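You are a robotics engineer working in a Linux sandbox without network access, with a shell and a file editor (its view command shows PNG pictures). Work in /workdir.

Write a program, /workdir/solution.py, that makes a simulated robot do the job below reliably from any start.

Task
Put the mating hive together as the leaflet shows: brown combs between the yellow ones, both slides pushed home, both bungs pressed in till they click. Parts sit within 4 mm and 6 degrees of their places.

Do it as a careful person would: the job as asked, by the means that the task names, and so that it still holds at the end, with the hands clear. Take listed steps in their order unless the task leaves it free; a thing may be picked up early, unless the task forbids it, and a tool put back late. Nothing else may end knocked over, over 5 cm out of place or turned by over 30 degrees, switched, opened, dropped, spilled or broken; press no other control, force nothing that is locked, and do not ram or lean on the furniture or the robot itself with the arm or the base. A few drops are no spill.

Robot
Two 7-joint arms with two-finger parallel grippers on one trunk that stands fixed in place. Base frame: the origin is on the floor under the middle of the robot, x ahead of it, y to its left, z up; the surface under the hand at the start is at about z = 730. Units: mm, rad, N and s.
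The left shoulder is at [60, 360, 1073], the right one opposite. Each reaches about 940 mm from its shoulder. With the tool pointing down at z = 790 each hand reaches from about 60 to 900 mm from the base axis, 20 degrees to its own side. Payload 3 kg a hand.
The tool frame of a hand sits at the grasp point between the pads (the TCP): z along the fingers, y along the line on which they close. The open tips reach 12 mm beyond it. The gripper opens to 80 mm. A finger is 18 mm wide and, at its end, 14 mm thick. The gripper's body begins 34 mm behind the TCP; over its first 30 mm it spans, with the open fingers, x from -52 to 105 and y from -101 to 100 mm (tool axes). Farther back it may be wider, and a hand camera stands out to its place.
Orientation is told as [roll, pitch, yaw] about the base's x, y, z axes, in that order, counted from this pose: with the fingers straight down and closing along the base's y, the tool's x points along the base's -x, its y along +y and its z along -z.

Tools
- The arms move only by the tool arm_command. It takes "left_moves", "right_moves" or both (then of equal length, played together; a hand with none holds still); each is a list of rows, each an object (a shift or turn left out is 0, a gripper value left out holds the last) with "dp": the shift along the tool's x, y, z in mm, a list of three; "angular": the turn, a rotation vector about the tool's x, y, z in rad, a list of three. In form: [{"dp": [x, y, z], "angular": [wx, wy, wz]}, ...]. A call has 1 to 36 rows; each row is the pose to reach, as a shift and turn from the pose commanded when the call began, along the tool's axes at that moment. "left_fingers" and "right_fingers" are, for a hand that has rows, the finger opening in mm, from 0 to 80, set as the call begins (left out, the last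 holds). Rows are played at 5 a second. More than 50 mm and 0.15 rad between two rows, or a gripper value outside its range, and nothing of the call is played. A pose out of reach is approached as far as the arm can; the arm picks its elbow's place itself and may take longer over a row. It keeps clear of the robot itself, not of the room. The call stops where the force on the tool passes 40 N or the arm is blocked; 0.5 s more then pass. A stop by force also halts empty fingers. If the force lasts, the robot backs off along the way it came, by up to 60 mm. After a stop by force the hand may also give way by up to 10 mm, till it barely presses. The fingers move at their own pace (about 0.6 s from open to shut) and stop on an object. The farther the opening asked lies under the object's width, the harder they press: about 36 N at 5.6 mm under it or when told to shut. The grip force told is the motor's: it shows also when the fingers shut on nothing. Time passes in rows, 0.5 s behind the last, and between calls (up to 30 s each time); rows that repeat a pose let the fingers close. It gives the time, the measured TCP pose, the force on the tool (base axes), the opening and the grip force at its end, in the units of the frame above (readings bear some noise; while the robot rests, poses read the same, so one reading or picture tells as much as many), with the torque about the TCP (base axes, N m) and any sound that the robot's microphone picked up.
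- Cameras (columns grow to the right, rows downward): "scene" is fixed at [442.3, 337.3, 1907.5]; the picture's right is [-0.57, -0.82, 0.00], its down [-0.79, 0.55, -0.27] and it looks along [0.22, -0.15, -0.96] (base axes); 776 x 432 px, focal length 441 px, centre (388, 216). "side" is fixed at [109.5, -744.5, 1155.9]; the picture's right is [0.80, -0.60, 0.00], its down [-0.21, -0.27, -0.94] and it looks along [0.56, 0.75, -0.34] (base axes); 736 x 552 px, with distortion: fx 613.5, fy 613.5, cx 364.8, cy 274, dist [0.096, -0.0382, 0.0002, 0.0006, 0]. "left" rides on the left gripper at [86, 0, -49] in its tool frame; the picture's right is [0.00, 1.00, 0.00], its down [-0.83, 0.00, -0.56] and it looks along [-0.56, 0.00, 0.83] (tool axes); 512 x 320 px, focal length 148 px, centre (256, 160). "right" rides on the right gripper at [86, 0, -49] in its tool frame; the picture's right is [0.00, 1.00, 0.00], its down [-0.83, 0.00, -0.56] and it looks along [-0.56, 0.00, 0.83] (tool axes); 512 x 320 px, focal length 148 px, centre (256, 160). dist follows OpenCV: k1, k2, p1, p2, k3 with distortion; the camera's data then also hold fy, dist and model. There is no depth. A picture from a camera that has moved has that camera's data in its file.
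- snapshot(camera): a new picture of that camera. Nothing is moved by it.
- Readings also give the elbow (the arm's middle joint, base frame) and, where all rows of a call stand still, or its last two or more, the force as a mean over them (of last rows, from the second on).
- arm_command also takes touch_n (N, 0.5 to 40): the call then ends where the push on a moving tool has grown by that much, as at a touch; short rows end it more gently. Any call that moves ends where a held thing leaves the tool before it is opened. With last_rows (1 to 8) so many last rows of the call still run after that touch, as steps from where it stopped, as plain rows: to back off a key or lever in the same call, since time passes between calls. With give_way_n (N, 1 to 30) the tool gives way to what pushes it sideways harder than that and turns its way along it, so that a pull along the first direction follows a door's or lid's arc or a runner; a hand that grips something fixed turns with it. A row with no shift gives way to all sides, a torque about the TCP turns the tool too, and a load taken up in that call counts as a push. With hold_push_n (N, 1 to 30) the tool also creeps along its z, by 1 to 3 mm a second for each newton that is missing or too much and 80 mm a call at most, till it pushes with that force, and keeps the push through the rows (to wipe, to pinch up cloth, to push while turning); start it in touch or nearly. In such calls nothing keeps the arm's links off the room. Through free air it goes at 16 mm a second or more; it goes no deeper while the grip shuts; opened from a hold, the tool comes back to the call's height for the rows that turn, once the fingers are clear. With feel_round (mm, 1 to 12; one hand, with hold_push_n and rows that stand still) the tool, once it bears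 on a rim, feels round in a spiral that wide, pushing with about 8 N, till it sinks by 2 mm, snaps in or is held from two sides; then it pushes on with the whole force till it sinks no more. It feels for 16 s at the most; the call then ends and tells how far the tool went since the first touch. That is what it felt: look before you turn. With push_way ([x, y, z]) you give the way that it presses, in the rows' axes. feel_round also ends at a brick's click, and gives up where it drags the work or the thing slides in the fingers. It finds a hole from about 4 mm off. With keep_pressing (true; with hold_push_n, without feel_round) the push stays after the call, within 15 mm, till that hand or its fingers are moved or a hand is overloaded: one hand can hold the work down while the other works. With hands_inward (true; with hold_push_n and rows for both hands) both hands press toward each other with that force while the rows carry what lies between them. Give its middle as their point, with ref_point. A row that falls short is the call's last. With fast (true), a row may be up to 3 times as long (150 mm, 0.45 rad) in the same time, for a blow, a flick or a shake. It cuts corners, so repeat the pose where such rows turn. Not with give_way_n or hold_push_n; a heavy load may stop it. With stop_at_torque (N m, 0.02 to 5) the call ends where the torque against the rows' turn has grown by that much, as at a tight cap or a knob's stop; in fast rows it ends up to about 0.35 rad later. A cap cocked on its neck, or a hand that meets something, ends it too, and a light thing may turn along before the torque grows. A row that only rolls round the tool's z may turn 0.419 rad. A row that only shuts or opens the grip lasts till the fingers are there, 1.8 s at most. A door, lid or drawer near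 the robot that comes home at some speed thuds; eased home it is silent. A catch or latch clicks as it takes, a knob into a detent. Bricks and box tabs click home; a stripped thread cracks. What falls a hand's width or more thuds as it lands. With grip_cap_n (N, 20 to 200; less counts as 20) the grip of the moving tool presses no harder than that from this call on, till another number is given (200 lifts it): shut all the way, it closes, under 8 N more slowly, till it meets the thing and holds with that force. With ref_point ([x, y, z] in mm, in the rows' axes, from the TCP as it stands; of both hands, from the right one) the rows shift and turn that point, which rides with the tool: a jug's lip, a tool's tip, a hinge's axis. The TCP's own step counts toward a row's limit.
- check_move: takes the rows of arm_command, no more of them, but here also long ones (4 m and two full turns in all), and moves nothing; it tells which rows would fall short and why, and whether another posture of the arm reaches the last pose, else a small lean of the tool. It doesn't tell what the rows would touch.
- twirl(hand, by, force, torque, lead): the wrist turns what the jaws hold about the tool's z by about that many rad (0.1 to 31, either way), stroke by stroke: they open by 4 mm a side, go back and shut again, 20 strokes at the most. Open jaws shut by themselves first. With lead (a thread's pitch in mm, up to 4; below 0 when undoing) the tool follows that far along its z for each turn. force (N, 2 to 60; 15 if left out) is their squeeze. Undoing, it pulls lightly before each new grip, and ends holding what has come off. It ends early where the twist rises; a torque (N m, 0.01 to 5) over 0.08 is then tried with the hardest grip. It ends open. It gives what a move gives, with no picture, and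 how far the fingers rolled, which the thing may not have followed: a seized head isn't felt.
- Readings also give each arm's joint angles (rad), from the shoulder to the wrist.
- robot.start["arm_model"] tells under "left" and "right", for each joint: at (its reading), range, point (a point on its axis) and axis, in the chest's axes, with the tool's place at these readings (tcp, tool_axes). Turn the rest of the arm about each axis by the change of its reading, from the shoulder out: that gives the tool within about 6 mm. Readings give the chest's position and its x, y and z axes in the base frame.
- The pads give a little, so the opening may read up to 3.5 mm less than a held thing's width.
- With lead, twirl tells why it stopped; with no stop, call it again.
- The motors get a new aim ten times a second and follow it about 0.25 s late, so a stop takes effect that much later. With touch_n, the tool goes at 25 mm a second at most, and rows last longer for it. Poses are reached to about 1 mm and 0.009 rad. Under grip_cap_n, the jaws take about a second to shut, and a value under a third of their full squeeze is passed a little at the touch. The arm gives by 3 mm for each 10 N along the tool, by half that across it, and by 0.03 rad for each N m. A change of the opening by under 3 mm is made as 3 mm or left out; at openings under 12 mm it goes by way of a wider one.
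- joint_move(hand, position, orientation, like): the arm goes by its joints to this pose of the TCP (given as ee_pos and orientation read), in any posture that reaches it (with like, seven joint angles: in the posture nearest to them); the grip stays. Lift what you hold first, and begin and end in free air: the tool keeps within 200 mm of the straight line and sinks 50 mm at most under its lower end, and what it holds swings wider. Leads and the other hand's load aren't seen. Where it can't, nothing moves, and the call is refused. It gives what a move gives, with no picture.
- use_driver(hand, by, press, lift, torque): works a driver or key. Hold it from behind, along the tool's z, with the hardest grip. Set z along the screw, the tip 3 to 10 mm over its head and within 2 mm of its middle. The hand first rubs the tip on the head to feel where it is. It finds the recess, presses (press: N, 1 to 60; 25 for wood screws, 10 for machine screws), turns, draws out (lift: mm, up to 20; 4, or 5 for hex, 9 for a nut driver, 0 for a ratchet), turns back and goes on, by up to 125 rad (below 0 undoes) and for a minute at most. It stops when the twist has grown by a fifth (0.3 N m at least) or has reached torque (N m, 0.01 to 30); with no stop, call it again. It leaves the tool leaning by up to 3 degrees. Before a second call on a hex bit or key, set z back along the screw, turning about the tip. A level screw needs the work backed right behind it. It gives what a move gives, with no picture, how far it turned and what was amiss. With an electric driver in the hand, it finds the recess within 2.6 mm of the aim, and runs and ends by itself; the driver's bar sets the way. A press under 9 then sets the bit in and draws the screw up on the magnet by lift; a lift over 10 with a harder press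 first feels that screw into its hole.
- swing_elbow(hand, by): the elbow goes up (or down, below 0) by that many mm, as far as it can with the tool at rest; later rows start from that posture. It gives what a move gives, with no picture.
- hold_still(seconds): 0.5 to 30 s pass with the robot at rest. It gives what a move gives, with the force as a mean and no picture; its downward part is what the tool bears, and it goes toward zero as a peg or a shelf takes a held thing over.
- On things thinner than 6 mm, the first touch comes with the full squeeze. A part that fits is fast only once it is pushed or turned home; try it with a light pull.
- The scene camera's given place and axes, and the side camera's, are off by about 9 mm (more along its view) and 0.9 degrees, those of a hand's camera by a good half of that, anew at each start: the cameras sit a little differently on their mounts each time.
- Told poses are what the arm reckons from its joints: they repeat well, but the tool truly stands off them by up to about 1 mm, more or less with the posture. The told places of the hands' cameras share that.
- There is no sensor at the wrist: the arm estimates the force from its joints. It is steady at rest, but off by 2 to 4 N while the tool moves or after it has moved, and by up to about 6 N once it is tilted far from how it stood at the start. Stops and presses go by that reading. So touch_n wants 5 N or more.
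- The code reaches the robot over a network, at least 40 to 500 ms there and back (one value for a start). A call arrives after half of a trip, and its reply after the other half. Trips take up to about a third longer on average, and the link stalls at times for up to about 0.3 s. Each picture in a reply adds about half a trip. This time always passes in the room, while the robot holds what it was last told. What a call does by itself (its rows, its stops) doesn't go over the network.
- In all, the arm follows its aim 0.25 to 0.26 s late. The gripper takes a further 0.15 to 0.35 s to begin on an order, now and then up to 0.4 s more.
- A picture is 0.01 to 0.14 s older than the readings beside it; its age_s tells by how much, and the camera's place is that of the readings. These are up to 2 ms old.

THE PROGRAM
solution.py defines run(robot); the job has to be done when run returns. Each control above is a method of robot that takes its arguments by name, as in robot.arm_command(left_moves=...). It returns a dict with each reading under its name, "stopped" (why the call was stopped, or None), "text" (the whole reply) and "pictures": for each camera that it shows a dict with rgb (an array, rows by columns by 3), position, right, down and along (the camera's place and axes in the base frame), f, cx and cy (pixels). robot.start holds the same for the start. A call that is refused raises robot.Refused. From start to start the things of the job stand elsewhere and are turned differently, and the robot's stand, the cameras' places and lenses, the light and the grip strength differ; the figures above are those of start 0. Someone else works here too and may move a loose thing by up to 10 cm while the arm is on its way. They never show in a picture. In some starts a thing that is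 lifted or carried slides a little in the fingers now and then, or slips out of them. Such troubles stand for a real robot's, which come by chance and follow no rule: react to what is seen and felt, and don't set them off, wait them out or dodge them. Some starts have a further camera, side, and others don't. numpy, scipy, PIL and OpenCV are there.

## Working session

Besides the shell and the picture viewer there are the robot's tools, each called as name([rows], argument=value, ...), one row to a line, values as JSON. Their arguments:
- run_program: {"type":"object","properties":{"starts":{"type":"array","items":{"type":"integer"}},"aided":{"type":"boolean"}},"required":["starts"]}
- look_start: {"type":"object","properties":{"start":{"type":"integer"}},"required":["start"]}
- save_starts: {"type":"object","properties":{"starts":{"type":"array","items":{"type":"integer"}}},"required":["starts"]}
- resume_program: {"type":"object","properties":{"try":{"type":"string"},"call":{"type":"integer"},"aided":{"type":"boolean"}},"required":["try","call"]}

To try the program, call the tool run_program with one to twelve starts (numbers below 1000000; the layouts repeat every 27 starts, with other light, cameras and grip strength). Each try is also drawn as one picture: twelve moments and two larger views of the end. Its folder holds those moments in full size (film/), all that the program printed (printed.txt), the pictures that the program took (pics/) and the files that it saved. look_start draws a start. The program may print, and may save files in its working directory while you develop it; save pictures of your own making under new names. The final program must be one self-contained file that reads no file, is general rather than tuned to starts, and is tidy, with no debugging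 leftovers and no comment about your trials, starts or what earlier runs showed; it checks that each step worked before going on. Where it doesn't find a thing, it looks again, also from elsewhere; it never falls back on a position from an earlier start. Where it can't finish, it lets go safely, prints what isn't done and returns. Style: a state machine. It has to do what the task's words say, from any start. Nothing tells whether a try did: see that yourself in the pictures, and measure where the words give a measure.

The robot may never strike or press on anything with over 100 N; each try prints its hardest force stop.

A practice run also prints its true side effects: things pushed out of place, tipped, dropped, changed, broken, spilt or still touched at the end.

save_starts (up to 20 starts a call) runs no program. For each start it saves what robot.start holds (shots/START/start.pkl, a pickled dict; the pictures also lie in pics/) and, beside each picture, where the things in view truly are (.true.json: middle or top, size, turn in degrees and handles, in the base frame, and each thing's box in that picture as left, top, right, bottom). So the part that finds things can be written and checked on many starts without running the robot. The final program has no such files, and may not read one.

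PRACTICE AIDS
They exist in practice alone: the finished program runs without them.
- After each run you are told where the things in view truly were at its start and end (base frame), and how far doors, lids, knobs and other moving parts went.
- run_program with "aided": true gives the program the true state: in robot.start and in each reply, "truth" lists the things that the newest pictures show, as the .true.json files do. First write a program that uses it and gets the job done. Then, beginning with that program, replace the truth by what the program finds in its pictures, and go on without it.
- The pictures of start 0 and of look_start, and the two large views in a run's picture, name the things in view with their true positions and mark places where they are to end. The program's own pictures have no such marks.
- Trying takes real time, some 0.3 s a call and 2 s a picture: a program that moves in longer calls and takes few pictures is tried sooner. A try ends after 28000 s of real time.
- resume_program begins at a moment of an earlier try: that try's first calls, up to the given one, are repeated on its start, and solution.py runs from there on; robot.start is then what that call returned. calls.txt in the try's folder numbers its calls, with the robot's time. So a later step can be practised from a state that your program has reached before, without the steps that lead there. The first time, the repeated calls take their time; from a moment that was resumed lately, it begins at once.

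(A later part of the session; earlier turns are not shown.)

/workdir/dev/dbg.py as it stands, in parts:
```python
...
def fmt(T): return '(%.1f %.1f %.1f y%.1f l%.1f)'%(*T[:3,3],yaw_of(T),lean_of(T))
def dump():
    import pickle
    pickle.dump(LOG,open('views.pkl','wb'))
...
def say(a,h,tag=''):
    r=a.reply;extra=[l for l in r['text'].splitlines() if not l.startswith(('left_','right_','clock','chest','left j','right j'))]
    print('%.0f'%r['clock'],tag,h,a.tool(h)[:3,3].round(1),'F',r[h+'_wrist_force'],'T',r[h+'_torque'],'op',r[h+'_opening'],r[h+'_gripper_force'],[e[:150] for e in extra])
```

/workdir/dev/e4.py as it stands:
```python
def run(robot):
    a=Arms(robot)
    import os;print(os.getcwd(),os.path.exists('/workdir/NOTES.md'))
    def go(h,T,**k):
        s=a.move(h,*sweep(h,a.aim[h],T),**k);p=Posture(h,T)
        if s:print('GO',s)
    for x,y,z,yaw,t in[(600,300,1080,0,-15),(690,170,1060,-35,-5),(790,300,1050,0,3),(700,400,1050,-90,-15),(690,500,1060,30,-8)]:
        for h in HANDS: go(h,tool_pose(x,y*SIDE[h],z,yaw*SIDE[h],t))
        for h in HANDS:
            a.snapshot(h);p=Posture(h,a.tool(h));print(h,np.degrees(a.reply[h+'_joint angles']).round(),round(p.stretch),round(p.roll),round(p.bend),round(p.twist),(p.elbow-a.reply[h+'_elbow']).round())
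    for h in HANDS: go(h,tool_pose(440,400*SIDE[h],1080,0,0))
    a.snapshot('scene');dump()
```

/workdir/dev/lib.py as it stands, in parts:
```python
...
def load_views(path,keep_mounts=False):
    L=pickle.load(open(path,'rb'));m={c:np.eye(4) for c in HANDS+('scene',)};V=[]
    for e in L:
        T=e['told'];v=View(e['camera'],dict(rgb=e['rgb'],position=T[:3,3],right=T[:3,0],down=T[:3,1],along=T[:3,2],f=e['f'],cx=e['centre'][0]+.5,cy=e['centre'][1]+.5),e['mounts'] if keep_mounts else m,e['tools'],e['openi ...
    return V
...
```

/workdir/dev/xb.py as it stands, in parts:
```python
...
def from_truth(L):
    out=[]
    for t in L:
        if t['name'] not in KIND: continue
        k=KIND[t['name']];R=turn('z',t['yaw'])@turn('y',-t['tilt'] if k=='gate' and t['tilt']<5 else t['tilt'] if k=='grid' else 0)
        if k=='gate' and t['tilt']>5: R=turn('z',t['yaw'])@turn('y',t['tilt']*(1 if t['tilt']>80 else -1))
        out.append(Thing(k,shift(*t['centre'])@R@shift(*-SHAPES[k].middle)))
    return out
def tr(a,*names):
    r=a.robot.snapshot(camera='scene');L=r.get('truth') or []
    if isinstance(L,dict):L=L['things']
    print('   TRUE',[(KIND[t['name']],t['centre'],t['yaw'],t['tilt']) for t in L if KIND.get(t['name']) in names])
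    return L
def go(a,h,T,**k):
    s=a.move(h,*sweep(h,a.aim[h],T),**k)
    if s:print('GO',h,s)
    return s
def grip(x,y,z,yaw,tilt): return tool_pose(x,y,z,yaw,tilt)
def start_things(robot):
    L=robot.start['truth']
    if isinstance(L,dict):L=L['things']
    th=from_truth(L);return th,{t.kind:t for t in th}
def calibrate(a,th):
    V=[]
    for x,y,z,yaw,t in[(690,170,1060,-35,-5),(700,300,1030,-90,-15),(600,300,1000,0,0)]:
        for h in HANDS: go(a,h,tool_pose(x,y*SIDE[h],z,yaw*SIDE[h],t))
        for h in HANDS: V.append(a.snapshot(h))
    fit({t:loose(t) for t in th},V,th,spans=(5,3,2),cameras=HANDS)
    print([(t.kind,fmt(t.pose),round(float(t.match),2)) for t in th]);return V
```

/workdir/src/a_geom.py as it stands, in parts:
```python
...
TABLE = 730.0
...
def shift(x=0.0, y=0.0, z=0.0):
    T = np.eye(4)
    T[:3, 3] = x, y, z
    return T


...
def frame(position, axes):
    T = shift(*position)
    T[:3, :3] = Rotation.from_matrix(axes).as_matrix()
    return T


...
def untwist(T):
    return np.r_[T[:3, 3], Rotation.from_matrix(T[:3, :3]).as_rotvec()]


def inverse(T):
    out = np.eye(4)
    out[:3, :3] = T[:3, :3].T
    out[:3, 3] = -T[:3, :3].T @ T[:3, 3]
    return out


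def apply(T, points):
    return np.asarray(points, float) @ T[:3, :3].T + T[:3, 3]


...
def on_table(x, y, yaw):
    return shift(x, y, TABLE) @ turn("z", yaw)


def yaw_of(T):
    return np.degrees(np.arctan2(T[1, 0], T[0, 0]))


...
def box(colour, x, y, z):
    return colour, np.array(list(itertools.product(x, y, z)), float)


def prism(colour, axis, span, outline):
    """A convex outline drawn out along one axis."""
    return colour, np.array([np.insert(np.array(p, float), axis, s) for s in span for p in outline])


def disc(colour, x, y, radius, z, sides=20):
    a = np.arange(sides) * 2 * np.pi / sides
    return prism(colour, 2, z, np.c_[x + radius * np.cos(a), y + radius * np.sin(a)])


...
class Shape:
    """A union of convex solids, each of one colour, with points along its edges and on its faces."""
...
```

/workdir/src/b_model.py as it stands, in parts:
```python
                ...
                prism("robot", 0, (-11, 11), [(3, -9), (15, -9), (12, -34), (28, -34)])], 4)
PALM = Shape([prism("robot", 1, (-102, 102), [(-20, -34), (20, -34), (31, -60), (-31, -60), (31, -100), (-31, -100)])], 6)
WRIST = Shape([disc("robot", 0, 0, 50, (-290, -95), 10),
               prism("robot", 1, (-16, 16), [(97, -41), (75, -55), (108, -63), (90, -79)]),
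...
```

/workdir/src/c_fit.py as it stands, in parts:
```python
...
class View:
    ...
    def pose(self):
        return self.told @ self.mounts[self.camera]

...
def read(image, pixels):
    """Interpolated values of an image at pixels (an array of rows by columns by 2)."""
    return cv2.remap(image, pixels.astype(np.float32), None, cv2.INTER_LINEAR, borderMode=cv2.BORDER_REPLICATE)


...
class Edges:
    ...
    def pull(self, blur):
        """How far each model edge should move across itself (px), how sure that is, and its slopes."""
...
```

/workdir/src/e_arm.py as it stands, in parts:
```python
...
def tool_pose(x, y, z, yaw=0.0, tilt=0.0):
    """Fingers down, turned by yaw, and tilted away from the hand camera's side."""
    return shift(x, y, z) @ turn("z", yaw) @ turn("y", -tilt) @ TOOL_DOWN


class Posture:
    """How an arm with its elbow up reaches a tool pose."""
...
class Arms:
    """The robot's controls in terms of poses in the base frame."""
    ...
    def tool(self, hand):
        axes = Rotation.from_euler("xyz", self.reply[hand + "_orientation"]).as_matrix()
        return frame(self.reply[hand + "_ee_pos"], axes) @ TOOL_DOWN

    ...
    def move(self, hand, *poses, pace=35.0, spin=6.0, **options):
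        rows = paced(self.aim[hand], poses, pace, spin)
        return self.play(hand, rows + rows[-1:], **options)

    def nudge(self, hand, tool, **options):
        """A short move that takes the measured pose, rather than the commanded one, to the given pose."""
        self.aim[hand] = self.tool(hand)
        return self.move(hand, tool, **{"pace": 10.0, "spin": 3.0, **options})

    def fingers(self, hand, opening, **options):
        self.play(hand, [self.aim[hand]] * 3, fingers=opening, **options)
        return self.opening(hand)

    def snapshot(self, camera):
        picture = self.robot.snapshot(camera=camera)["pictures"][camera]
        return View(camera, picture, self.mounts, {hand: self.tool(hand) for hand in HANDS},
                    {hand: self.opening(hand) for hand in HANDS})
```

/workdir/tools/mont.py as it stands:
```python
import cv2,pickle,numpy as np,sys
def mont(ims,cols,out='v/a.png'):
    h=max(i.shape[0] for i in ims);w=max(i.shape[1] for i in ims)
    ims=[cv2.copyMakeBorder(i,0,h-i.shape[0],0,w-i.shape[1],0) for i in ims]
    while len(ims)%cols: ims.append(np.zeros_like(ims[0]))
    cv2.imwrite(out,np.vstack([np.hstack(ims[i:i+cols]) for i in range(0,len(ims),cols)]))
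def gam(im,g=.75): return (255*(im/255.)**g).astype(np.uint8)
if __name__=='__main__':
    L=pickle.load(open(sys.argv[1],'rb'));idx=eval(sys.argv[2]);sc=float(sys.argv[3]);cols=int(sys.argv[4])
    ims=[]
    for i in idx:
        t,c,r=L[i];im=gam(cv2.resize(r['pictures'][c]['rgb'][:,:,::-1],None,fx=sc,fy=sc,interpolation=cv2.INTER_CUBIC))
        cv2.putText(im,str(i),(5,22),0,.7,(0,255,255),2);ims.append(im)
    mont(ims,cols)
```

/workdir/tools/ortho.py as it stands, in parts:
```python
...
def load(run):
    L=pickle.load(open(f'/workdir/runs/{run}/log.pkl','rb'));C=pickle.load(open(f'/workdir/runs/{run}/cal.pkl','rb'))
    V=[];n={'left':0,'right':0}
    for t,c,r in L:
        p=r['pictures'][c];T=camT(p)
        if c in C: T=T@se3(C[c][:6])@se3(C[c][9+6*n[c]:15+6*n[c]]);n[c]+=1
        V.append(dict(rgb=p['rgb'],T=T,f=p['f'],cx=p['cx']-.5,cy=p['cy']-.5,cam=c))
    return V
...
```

```bash
cd /workdir && python3 - <<'EOF'
exec(open('/workdir/dev/lib.py').read())
V=load_views('runs/011_start0/views.pkl');print([v.camera for v in V])
ims=[]
for i,(x0,y0,x1,y1),s in[(0,(100,60,420,300),2.2),(3,(130,110,390,290),2.8)]:
    ims.append(gam(cv2.resize(V[i].e['rgb'][y0:y1,x0:x1,::-1],None,fx=s,fy=s,interpolation=cv2.INTER_CUBIC)))
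mont(ims,2)
EOF
```

```text
['left', 'right', 'left', 'right']
```

View /workdir/v/a.png

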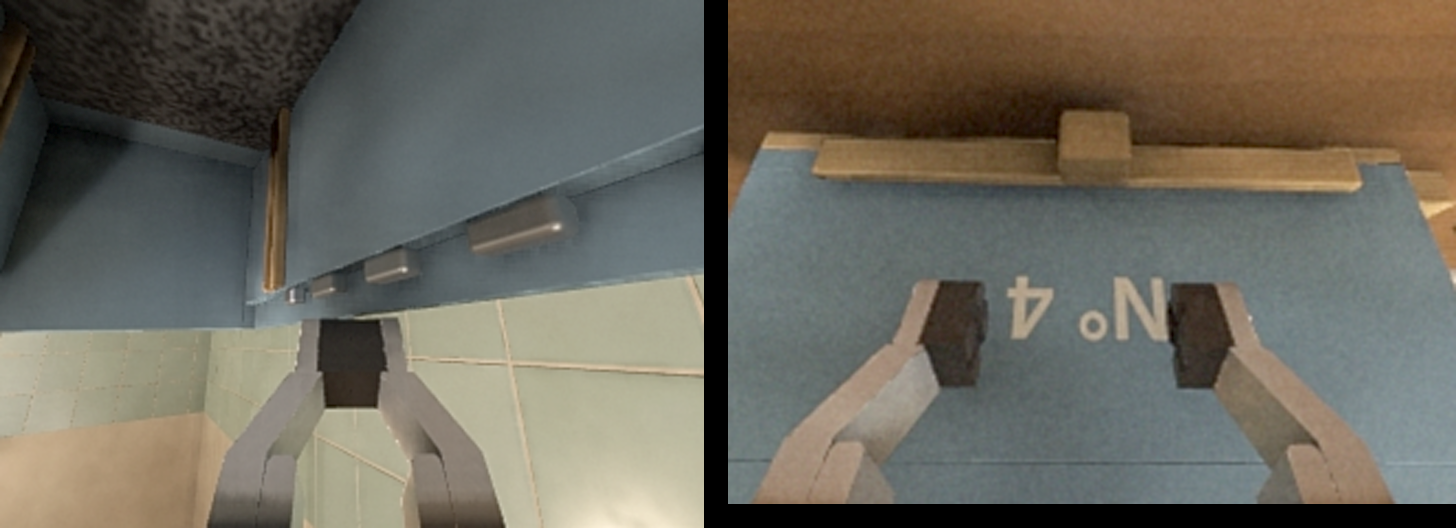

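```bash
cd /workdir && python3 - <<'EOF'
exec(open('/workdir/dev/lib.py').read())
ims=[]
for s in range(0,12):
    st=pickle.load(open(f'/workdir/shots/{s}/start.pkl','rb'))
    if 'side' not in st['pictures']: continue
    p=st['pictures']['side']
    class R: start=st
    a=Arms(R);T=a.tool('right');C=frame(p['position'],np.array([p[k] for k in("right","down","along")]).T)
    def pr(P):
        l=apply(inverse(C),apply(T,P));u=l[:,:2]/l[:,2:];r=(u**2).sum(1,keepdims=True);d=p.get('dist',[0,0]);return u*(1+d[0]*r+d[1]*r*r)*p['f']+[p['cx'],p['cy']]
    c=pr([[0,0,-60]])[0];print(s,c.round(),np.round(p['position']),apply(inverse(T),p['position']).round())
    if c[1]<45: continue
    x0,y0=int(c[0]-120),int(max(c[1]-80,0));im=cv2.resize(p['rgb'][y0:y0+160,x0:x0+240,::-1],None,fx=3,fy=3,interpolation=cv2.INTER_CUBIC)
    for q in pr([[0,0,0],[-52,0,-48],[-31,100,-60],[-31,-100,-60],[96,0,-42]]): cv2.circle(im,tuple(((q-[x0,y0])*3).astype(int)),3,(0,0,255),-1)
    ims.append(im)
mont(ims[:2],2)
EOF
```

```text
0 [453.  59.] [ 110. -744. 1156.] [ 557. -563.  -75.]
1 [561. 137.] [ 113.  811. 1221.] [ 481. 1025. -198.]
2 [341.  62.] [ 200. -803. 1179.] [ 373. -626. -119.]
3 [464. 114.] [ 277. 1268. 1446.] [ 381. 1479. -401.]
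4 [533. 125.] [ -44.  716. 1344.] [ 607.  838. -301.]
5 [530. 118.] [ 377.  846. 1276.] [ 225. 1153. -217.]
6 [545.  64.] [ 183.  781. 1287.] [ 419. 1030. -235.]
7 [399. 368.] [ 496. -263. 1906.] [ 104.  -69. -895.]
8 [314. 158.] [  -20. -1201.  1269.] [  512. -1000.  -228.]
9 [517.  47.] [ 198.  688. 1321.] [ 413.  992. -219.]
10 [544. 106.] [ 439.  984. 1313.] [ 129. 1132. -292.]
11 [553. 133.] [  69.  845. 1145.] [ 572. 1085.  -80.]
```

View /workdir/v/a.png

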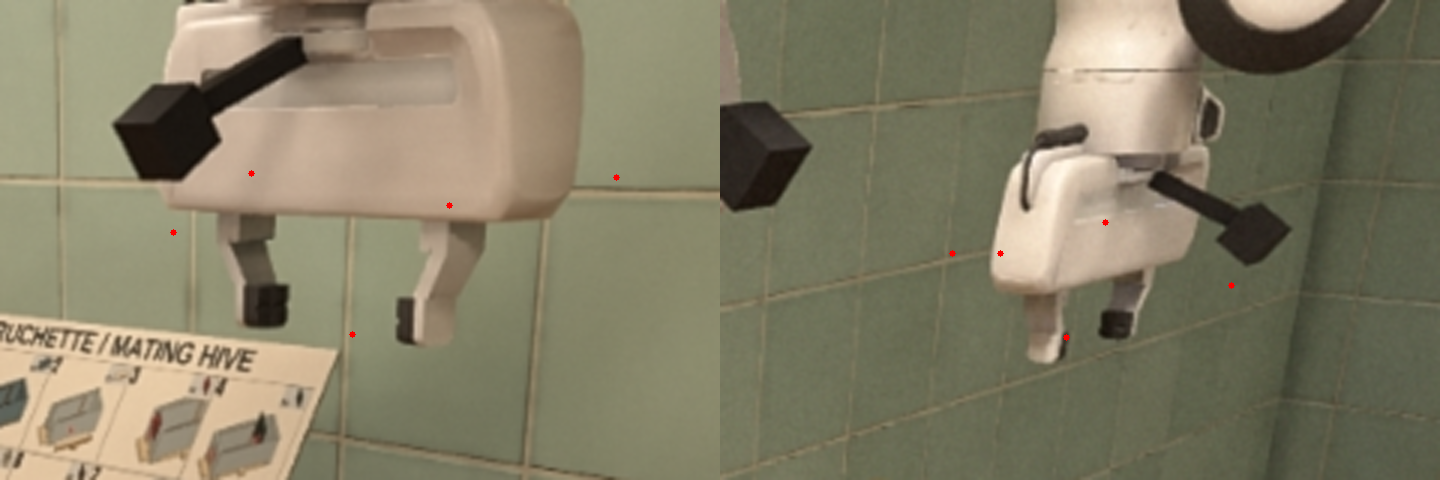

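```bash
cd /workdir && cat > dev/x3.py <<'EOF'
def run(robot):
    import sys;sys.stdout=open('log.txt','w',buffering=1)
    a=Arms(robot);th,K=start_things(robot);B=K['body'].pose;h='left'
    go(a,'right',tool_pose(550,-400,1050))
    def body(): 
        L=robot.snapshot(camera='scene')['truth'];L=L['things'] if isinstance(L,dict) else L
        b=[t for t in from_truth(L) if t.kind=='body'];return b[0].pose if b else None
    go(a,h,B@grip(0,-140,200,90,0),fingers=0)
    for d in(30,36,40,44,48,54,62,72,85,100):
        a.move(h,B@grip(0,-135,125-d,90,0));a.move(h,B@grip(0,-69-16,125-d,90,0),pace=8);T=a.tool(h);a.move(h,B@grip(0,-135,125-d,90,0))
        a.snapshot(h);b=body()
        print(d,b is not None and (-69-apply(inverse(b),T[:3,3])[1]).round(1),b is not None and fmt(b))
    B=body();a.move(h,B@grip(0,-135,200,90,0));go(a,h,tool_pose(550,400,1050));h='right'
    go(a,h,B@grip(136+85,-135,200,90,0),fingers=0)
    for y0 in(85,65,50,35,20,5):
        a.move(h,B@grip(136+y0,-135,125-70+0,90,0) if 0 else B@grip(136+y0,-128,125-66,90,0));a.move(h,B@grip(136+y0,-69-22,125-66,90,0),pace=8);T=a.tool(h);a.move(h,B@grip(136+y0,-128,125-66,90,0))
        b=body();print(y0,apply(inverse(T)@b,[136,-69,125]).round(1),fmt(b))
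EOF
./mk dev/x3.py
```

```text
(no output)
```

run_program(starts=[9], aided=true)

```text
start 9: the program ran to its end; ended at 90 s after 80 calls; force stops 4, the hardest at 56 N; side effects: none; picture: runs/012_start9/film.png
truly, at the start (base frame, mm): hive body middle [797.0, -114.0, 792.0], turned -91.0 degrees; floor slide middle [620.0, -109.0, 740.0], turned -87.0 degrees; entrance slide middle [643.0, -290.0, 772.0], turned -96.0 degrees; queen grid middle [637.0, -354.0, 788.0], turned -96.0 degrees; syrup feeder middle [597.0, -441.0, 779.0], turned -104.0 degrees; foundation frame middle [631.0, 213.0, 794.0], turned -79.0 degrees; comb frame middle [608.0, 331.0, 794.0], turned -79.0 degrees; comb frame middle [624.0, 252.0, 794.0], turned -79.0 degrees; comb frame middle [639.0, 174.0, 794.0], turned -79.0 degrees; foundation frame middle [616.0, 291.0, 794.0], turned -79.0 degrees; crown board middle [800.0, 263.0, 743.0], turned -89.0 degrees; hive roof middle [905.0, -436.0, 775.0], turned -90.0 degrees; cork bung middle [599.0, -559.0, 741.0], turned -66.0 degrees; cork bung middle [758.0, -546.0, 741.0], turned -24.0 degrees; frame rack middle [624.0, 252.0, 783.0], turned -79.0 degrees; slotted block middle [640.0, -327.0, 743.0], turned -96.0 degrees
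truly, at the end (base frame, mm): hive body middle [838.0, -115.0, 792.0], turned -85.0 degrees; floor slide middle [620.0, -109.0, 740.0], turned -87.0 degrees; entrance slide middle [643.0, -290.0, 772.0], turned -96.0 degrees; queen grid middle [617.0, -348.0, 788.0], turned -96.0 degrees; syrup feeder middle [597.0, -441.0, 779.0], turned -104.0 degrees; foundation frame middle [631.0, 213.0, 794.0], turned -79.0 degrees; comb frame middle [608.0, 331.0, 794.0], turned -79.0 degrees; comb frame middle [624.0, 252.0, 794.0], turned -79.0 degrees; comb frame middle [639.0, 174.0, 794.0], turned -79.0 degrees; foundation frame middle [616.0, 291.0, 794.0], turned -79.0 degrees; crown board middle [800.0, 263.0, 743.0], turned -89.0 degrees; hive roof middle [905.0, -436.0, 775.0], turned -90.0 degrees; cork bung middle [599.0, -559.0, 741.0], turned -66.0 degrees; cork bung middle [758.0, -546.0, 741.0], turned -24.0 degrees; slotted block middle [640.0, -327.0, 743.0], turned -96.0 degrees; frame rack middle [624.0, 252.0, 783.0], turned -79.0 degrees
```

```bash
cd /workdir && cat $(ls -d runs/* | tail -1)/log.txt | cut -c1-230
```

```text
30 26.7 (796.7 -131.7 729.5 y-91.0 l0.0)
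36 26.8 (796.7 -131.7 729.5 y-91.0 l0.0)
40 27.0 (796.7 -131.7 729.5 y-91.0 l0.0)
44 27.1 (796.7 -131.7 729.5 y-91.0 l0.0)
48 52.6 (821.7 -131.7 729.5 y-91.0 l0.0)
54 52.8 (821.7 -131.7 729.5 y-91.0 l0.0)
62 55.7 (821.7 -131.7 729.5 y-91.0 l0.0)
72 56.5 (821.7 -131.7 729.5 y-91.0 l0.0)
85 58.7 (821.7 -131.7 729.5 y-91.0 l0.0)
100 61.5 (821.7 -131.7 729.5 y-91.0 l0.0)
85 [-39.7  85.2  -3. ] (821.7 -131.7 729.5 y-91.0 l0.0)
65 [-21.9  65.7 -62.2] (821.7 -131.7 729.5 y-91.0 l0.0)
50 [-21.8  49.9 -62.2] (821.7 -131.7 729.5 y-91.0 l0.0)
35 [-21.6  34.9 -61.7] (821.7 -131.7 729.5 y-91.0 l0.0)
20 [-21.3  20.7 -62. ] (821.7 -131.7 729.5 y-91.0 l0.0)
5 [-54.3  -1.7 -61.3] (839.6 -132.7 729.5 y-85.0 l0.0)
```

```bash
cd /workdir
python3 - <<'EOF'
import re
s=open('/workdir/src/b_model.py').read()
s=s.replace('''PALM = Shape([prism("robot", 1, (-102, 102), [(-20, -34), (20, -34), (31, -60), (-31, -60), (31, -100), (-31, -100)])], 6)''','''PALM = Shape([prism("robot", 1, (-102, 102), [(-20, -34), (20, -34), (31, -75), (-31, -75), (31, -100), (-31, -100)])], 6)''')
s=s.replace('''WRIST = Shape([disc("robot", 0, 0, 50, (-290, -95), 10),''','''WRIST = Shape([disc("robot", 0, 0, 50, (-290, -95), 10), box("robot", (-52, -20), (-20, 20), (-95, -45)),''')
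open('/workdir/src/b_model.py','w').write(s)
EOF
cat > dev/x2.py <<'EOF'
def run(robot):
    import sys;sys.stdout=open('log.txt','w',buffering=1)
    a=Arms(robot);th,K=start_things(robot);V=calibrate(a,th)
    B,F=K['body'],K['floor'];B.pose[2,3]=TABLE
    go(a,'left',tool_pose(600,400,1050))
    h='right';G=grip(0,-26,17,90,30)
    go(a,h,shift(z=120)@F.pose@G,fingers=45);a.move(h,F.pose@G,pace=20);a.nudge(h,F.pose@G)
    a.fingers(h,0);say(a,h,'shut');G=inverse(on_table(*F.pose[:2,3],yaw_of(F.pose)))@a.tool(h);print(np.degrees(a.reply[h+'_joint angles']).round(),Posture(h,a.tool(h)).bend)
    a.move(h,shift(z=10)@F.pose@G,pace=10)
    S=B.pose@shift(0,-69,8.8)
    a.move(h,S@shift(0,-132,0)@G,pace=10);a.nudge(h,S@shift(0,-130,0)@G);say(a,h,'before');print(untwist(inverse(S)@a.tool(h)@inverse(G)).round(3))
    for y in(-124,-116,-40,-14,-10,-7,-4,-2,0,2,5):
        a.move(h,S@shift(0,y,0)@G,pace=2 if abs(y+40)>1 else 8,touch_n=25);say(a,h,str(y));tr(a,'floor','body')
    a.snapshot(h)
    a.fingers(h,45);a.move(h,shift(-40,0,60)@a.aim[h]);tr(a,'floor','body');a.snapshot(h);dump()
EOF
./mk dev/x2.py
```

```text
(no output)
```

run_program(starts=[18], aided=true)

```text
start 18: the program ran to its end; ended at 70 s after 47 calls; force stops 0; side effects: none; picture: runs/013_start18/film.png
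truly, at the start (base frame, mm): hive body middle [813.0, 20.0, 792.0], turned -91.0 degrees; floor slide middle [612.0, 26.0, 740.0], turned -90.0 degrees; entrance slide middle [632.0, -141.0, 743.0], turned -88.0 degrees; queen grid middle [682.0, -262.0, 788.0], turned -81.0 degrees; syrup feeder middle [601.0, -336.0, 779.0], turned -96.0 degrees; foundation frame middle [626.0, 299.0, 794.0], turned -87.0 degrees; comb frame middle [619.0, 419.0, 794.0], turned -87.0 degrees; comb frame middle [624.0, 339.0, 794.0], turned -87.0 degrees; comb frame middle [628.0, 259.0, 794.0], turned -87.0 degrees; foundation frame middle [621.0, 379.0, 794.0], turned -87.0 degrees; crown board middle [819.0, 379.0, 743.0], turned -86.0 degrees; hive roof middle [943.0, -355.0, 775.0], turned 22.0 degrees; cork bung middle [597.0, -419.0, 741.0], turned 163.0 degrees; cork bung middle [686.0, -447.0, 741.0], turned -12.0 degrees; slotted block middle [678.0, -236.0, 743.0], turned -81.0 degrees; frame rack middle [624.0, 339.0, 783.0], turned -87.0 degrees
truly, at the end (base frame, mm): hive body middle [817.0, 20.0, 792.0], turned -91.0 degrees; floor slide middle [795.0, 2.0, 748.0], turned -91.0 degrees; entrance slide middle [632.0, -141.0, 743.0], turned -88.0 degrees; queen grid middle [682.0, -262.0, 788.0], turned -81.0 degrees; syrup feeder middle [601.0, -336.0, 779.0], turned -96.0 degrees; foundation frame middle [626.0, 299.0, 794.0], turned -87.0 degrees; comb frame middle [619.0, 419.0, 794.0], turned -87.0 degrees; comb frame middle [624.0, 339.0, 794.0], turned -87.0 degrees; comb frame middle [628.0, 259.0, 794.0], turned -87.0 degrees; foundation frame middle [621.0, 379.0, 794.0], turned -87.0 degrees; crown board middle [819.0, 379.0, 743.0], turned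 -86.0 degrees; hive roof middle [943.0, -355.0, 775.0], turned 22.0 degrees; cork bung middle [597.0, -419.0, 741.0], turned 163.0 degrees; cork bung middle [686.0, -447.0, 741.0], turned -12.0 degrees; slotted block middle [678.0, -236.0, 743.0], turned -81.0 degrees; frame rack middle [624.0, 339.0, 783.0], turned -87.0 degrees
```

```bash
cd /workdir && tail -n +2 $(ls -d runs/* | tail -1)/log.txt | cut -c1-200
```

```text
34 shut right [539.1  25.7 746.7] F [-1.3, -0.4, -2.6] T [-0.05, -0.21, 0.13] op 24.1 39.4 []
[ 47.  42. -12. 113. -79.  11. 116.] 17.112202278638925
39 before right [586.8   5.3 755.3] F [-1.2, 0.0, -3.4] T [-0.23, -0.19, 0.05] op 24.1 39.3 []
[ 1.7400e-01 -1.3088e+02 -3.3200e-01 -2.0000e-03  0.0000e+00  1.0000e-03]
41 -124 right [593.8   5.  755.8] F [-1.8, 0.1, -2.8] T [-0.2, -0.25, 0.05] op 24.1 38.7 []
   TRUE [('body', [813.0, 20.0, 792.0], -91.0, 0), ('floor', [667.0, 4.0, 749.0], -91.0, 0)]
44 -116 right [600.4   5.2 755.3] F [-1.2, -0.6, -2.2] T [-0.17, -0.05, 0.08] op 24.1 39.2 []
   TRUE [('body', [813.0, 20.0, 792.0], -91.0, 0), ('floor', [674.0, 4.0, 749.0], -91.0, 0)]
48 -40 right [677.    4.  755.4] F [-1.1, 0.1, -1.6] T [-0.27, -0.09, 0.0] op 24.1 39.1 []
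   TRUE [('body', [813.0, 20.0, 792.0], -91.0, 0), ('floor', [750.0, 3.0, 749.0], -91.0, 0)]
52 -14 right [702.7   3.5 755.4] F [-2.0, -0.8, -3.9] T [-0.24, -0.29, 0.28] op 24.1 38.8 []
   TRUE [('body', [813.0, 20.0, 792.0], -91.0, 0), ('floor', [776.0, 2.0, 749.0], -91.0, 0)]
54 -10 right [706.8   3.3 755.6] F [-2.5, 0.1, -4.2] T [-0.21, -0.38, -0.04] op 24.1 38.6 []
   TRUE [('body', [813.0, 20.0, 792.0], -91.0, 0), ('floor', [780.0, 2.0, 749.0], -91.0, 0)]
56 -7 right [710.3   3.9 755.7] F [-2.2, 0.4, -4.2] T [-0.15, -0.25, -0.01] op 24.1 39.0 []
   TRUE [('body', [813.0, 20.0, 792.0], -91.0, 0), ('floor', [784.0, 2.0, 749.0], -91.0, 0)]
58 -4 right [712.9   3.5 755.6] F [-2.0, -0.4, -3.7] T [-0.2, -0.18, 0.08] op 24.1 39.2 []
   TRUE [('body', [813.0, 20.0, 792.0], -91.0, 0), ('floor', [786.0, 3.0, 749.0], -91.0, 0)]
60 -2 right [715.5   3.4 755.5] F [-2.1, -0.3, -3.7] T [-0.26, -0.31, 0.08] op 24.1 39.0 []
   TRUE [('body', [813.0, 20.0, 792.0], -91.0, 0), ('floor', [788.0, 2.0, 749.0], -91.0, 0)]
62 0 right [717.2   3.2 755.3] F [-1.0, -0.2, -3.3] T [-0.13, -0.14, 0.09] op 24.1 38.8 []
   TRUE [('body', [813.0, 20.0, 792.0], -91.0, 0), ('floor', [790.0, 2.0, 748.0], -91.0, 0)]
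64 2 right [718.7   3.6 755.5] F [-3.0, -0.6, -3.5] T [-0.26, -0.13, 0.05] op 24.1 38.6 []
   TRUE [('body', [813.0, 20.0, 792.0], -91.0, 0), ('floor', [792.0, 2.0, 749.0], -91.0, 0)]
66 5 right [722.1   3.1 755.8] F [-3.0, -0.1, -3.1] T [-0.15, -0.23, 0.07] op 24.1 39.2 []
   TRUE [('body', [817.0, 20.0, 792.0], -91.0, 0), ('floor', [795.0, 2.0, 749.0], -91.0, 0)]
   TRUE [('body', [817.0, 20.0, 792.0], -91.0, 0), ('floor', [795.0, 2.0, 748.0], -91.0, 0)]
```

```bash
cd /workdir
./mk dev/e4.py
```

```text
(no output)
```

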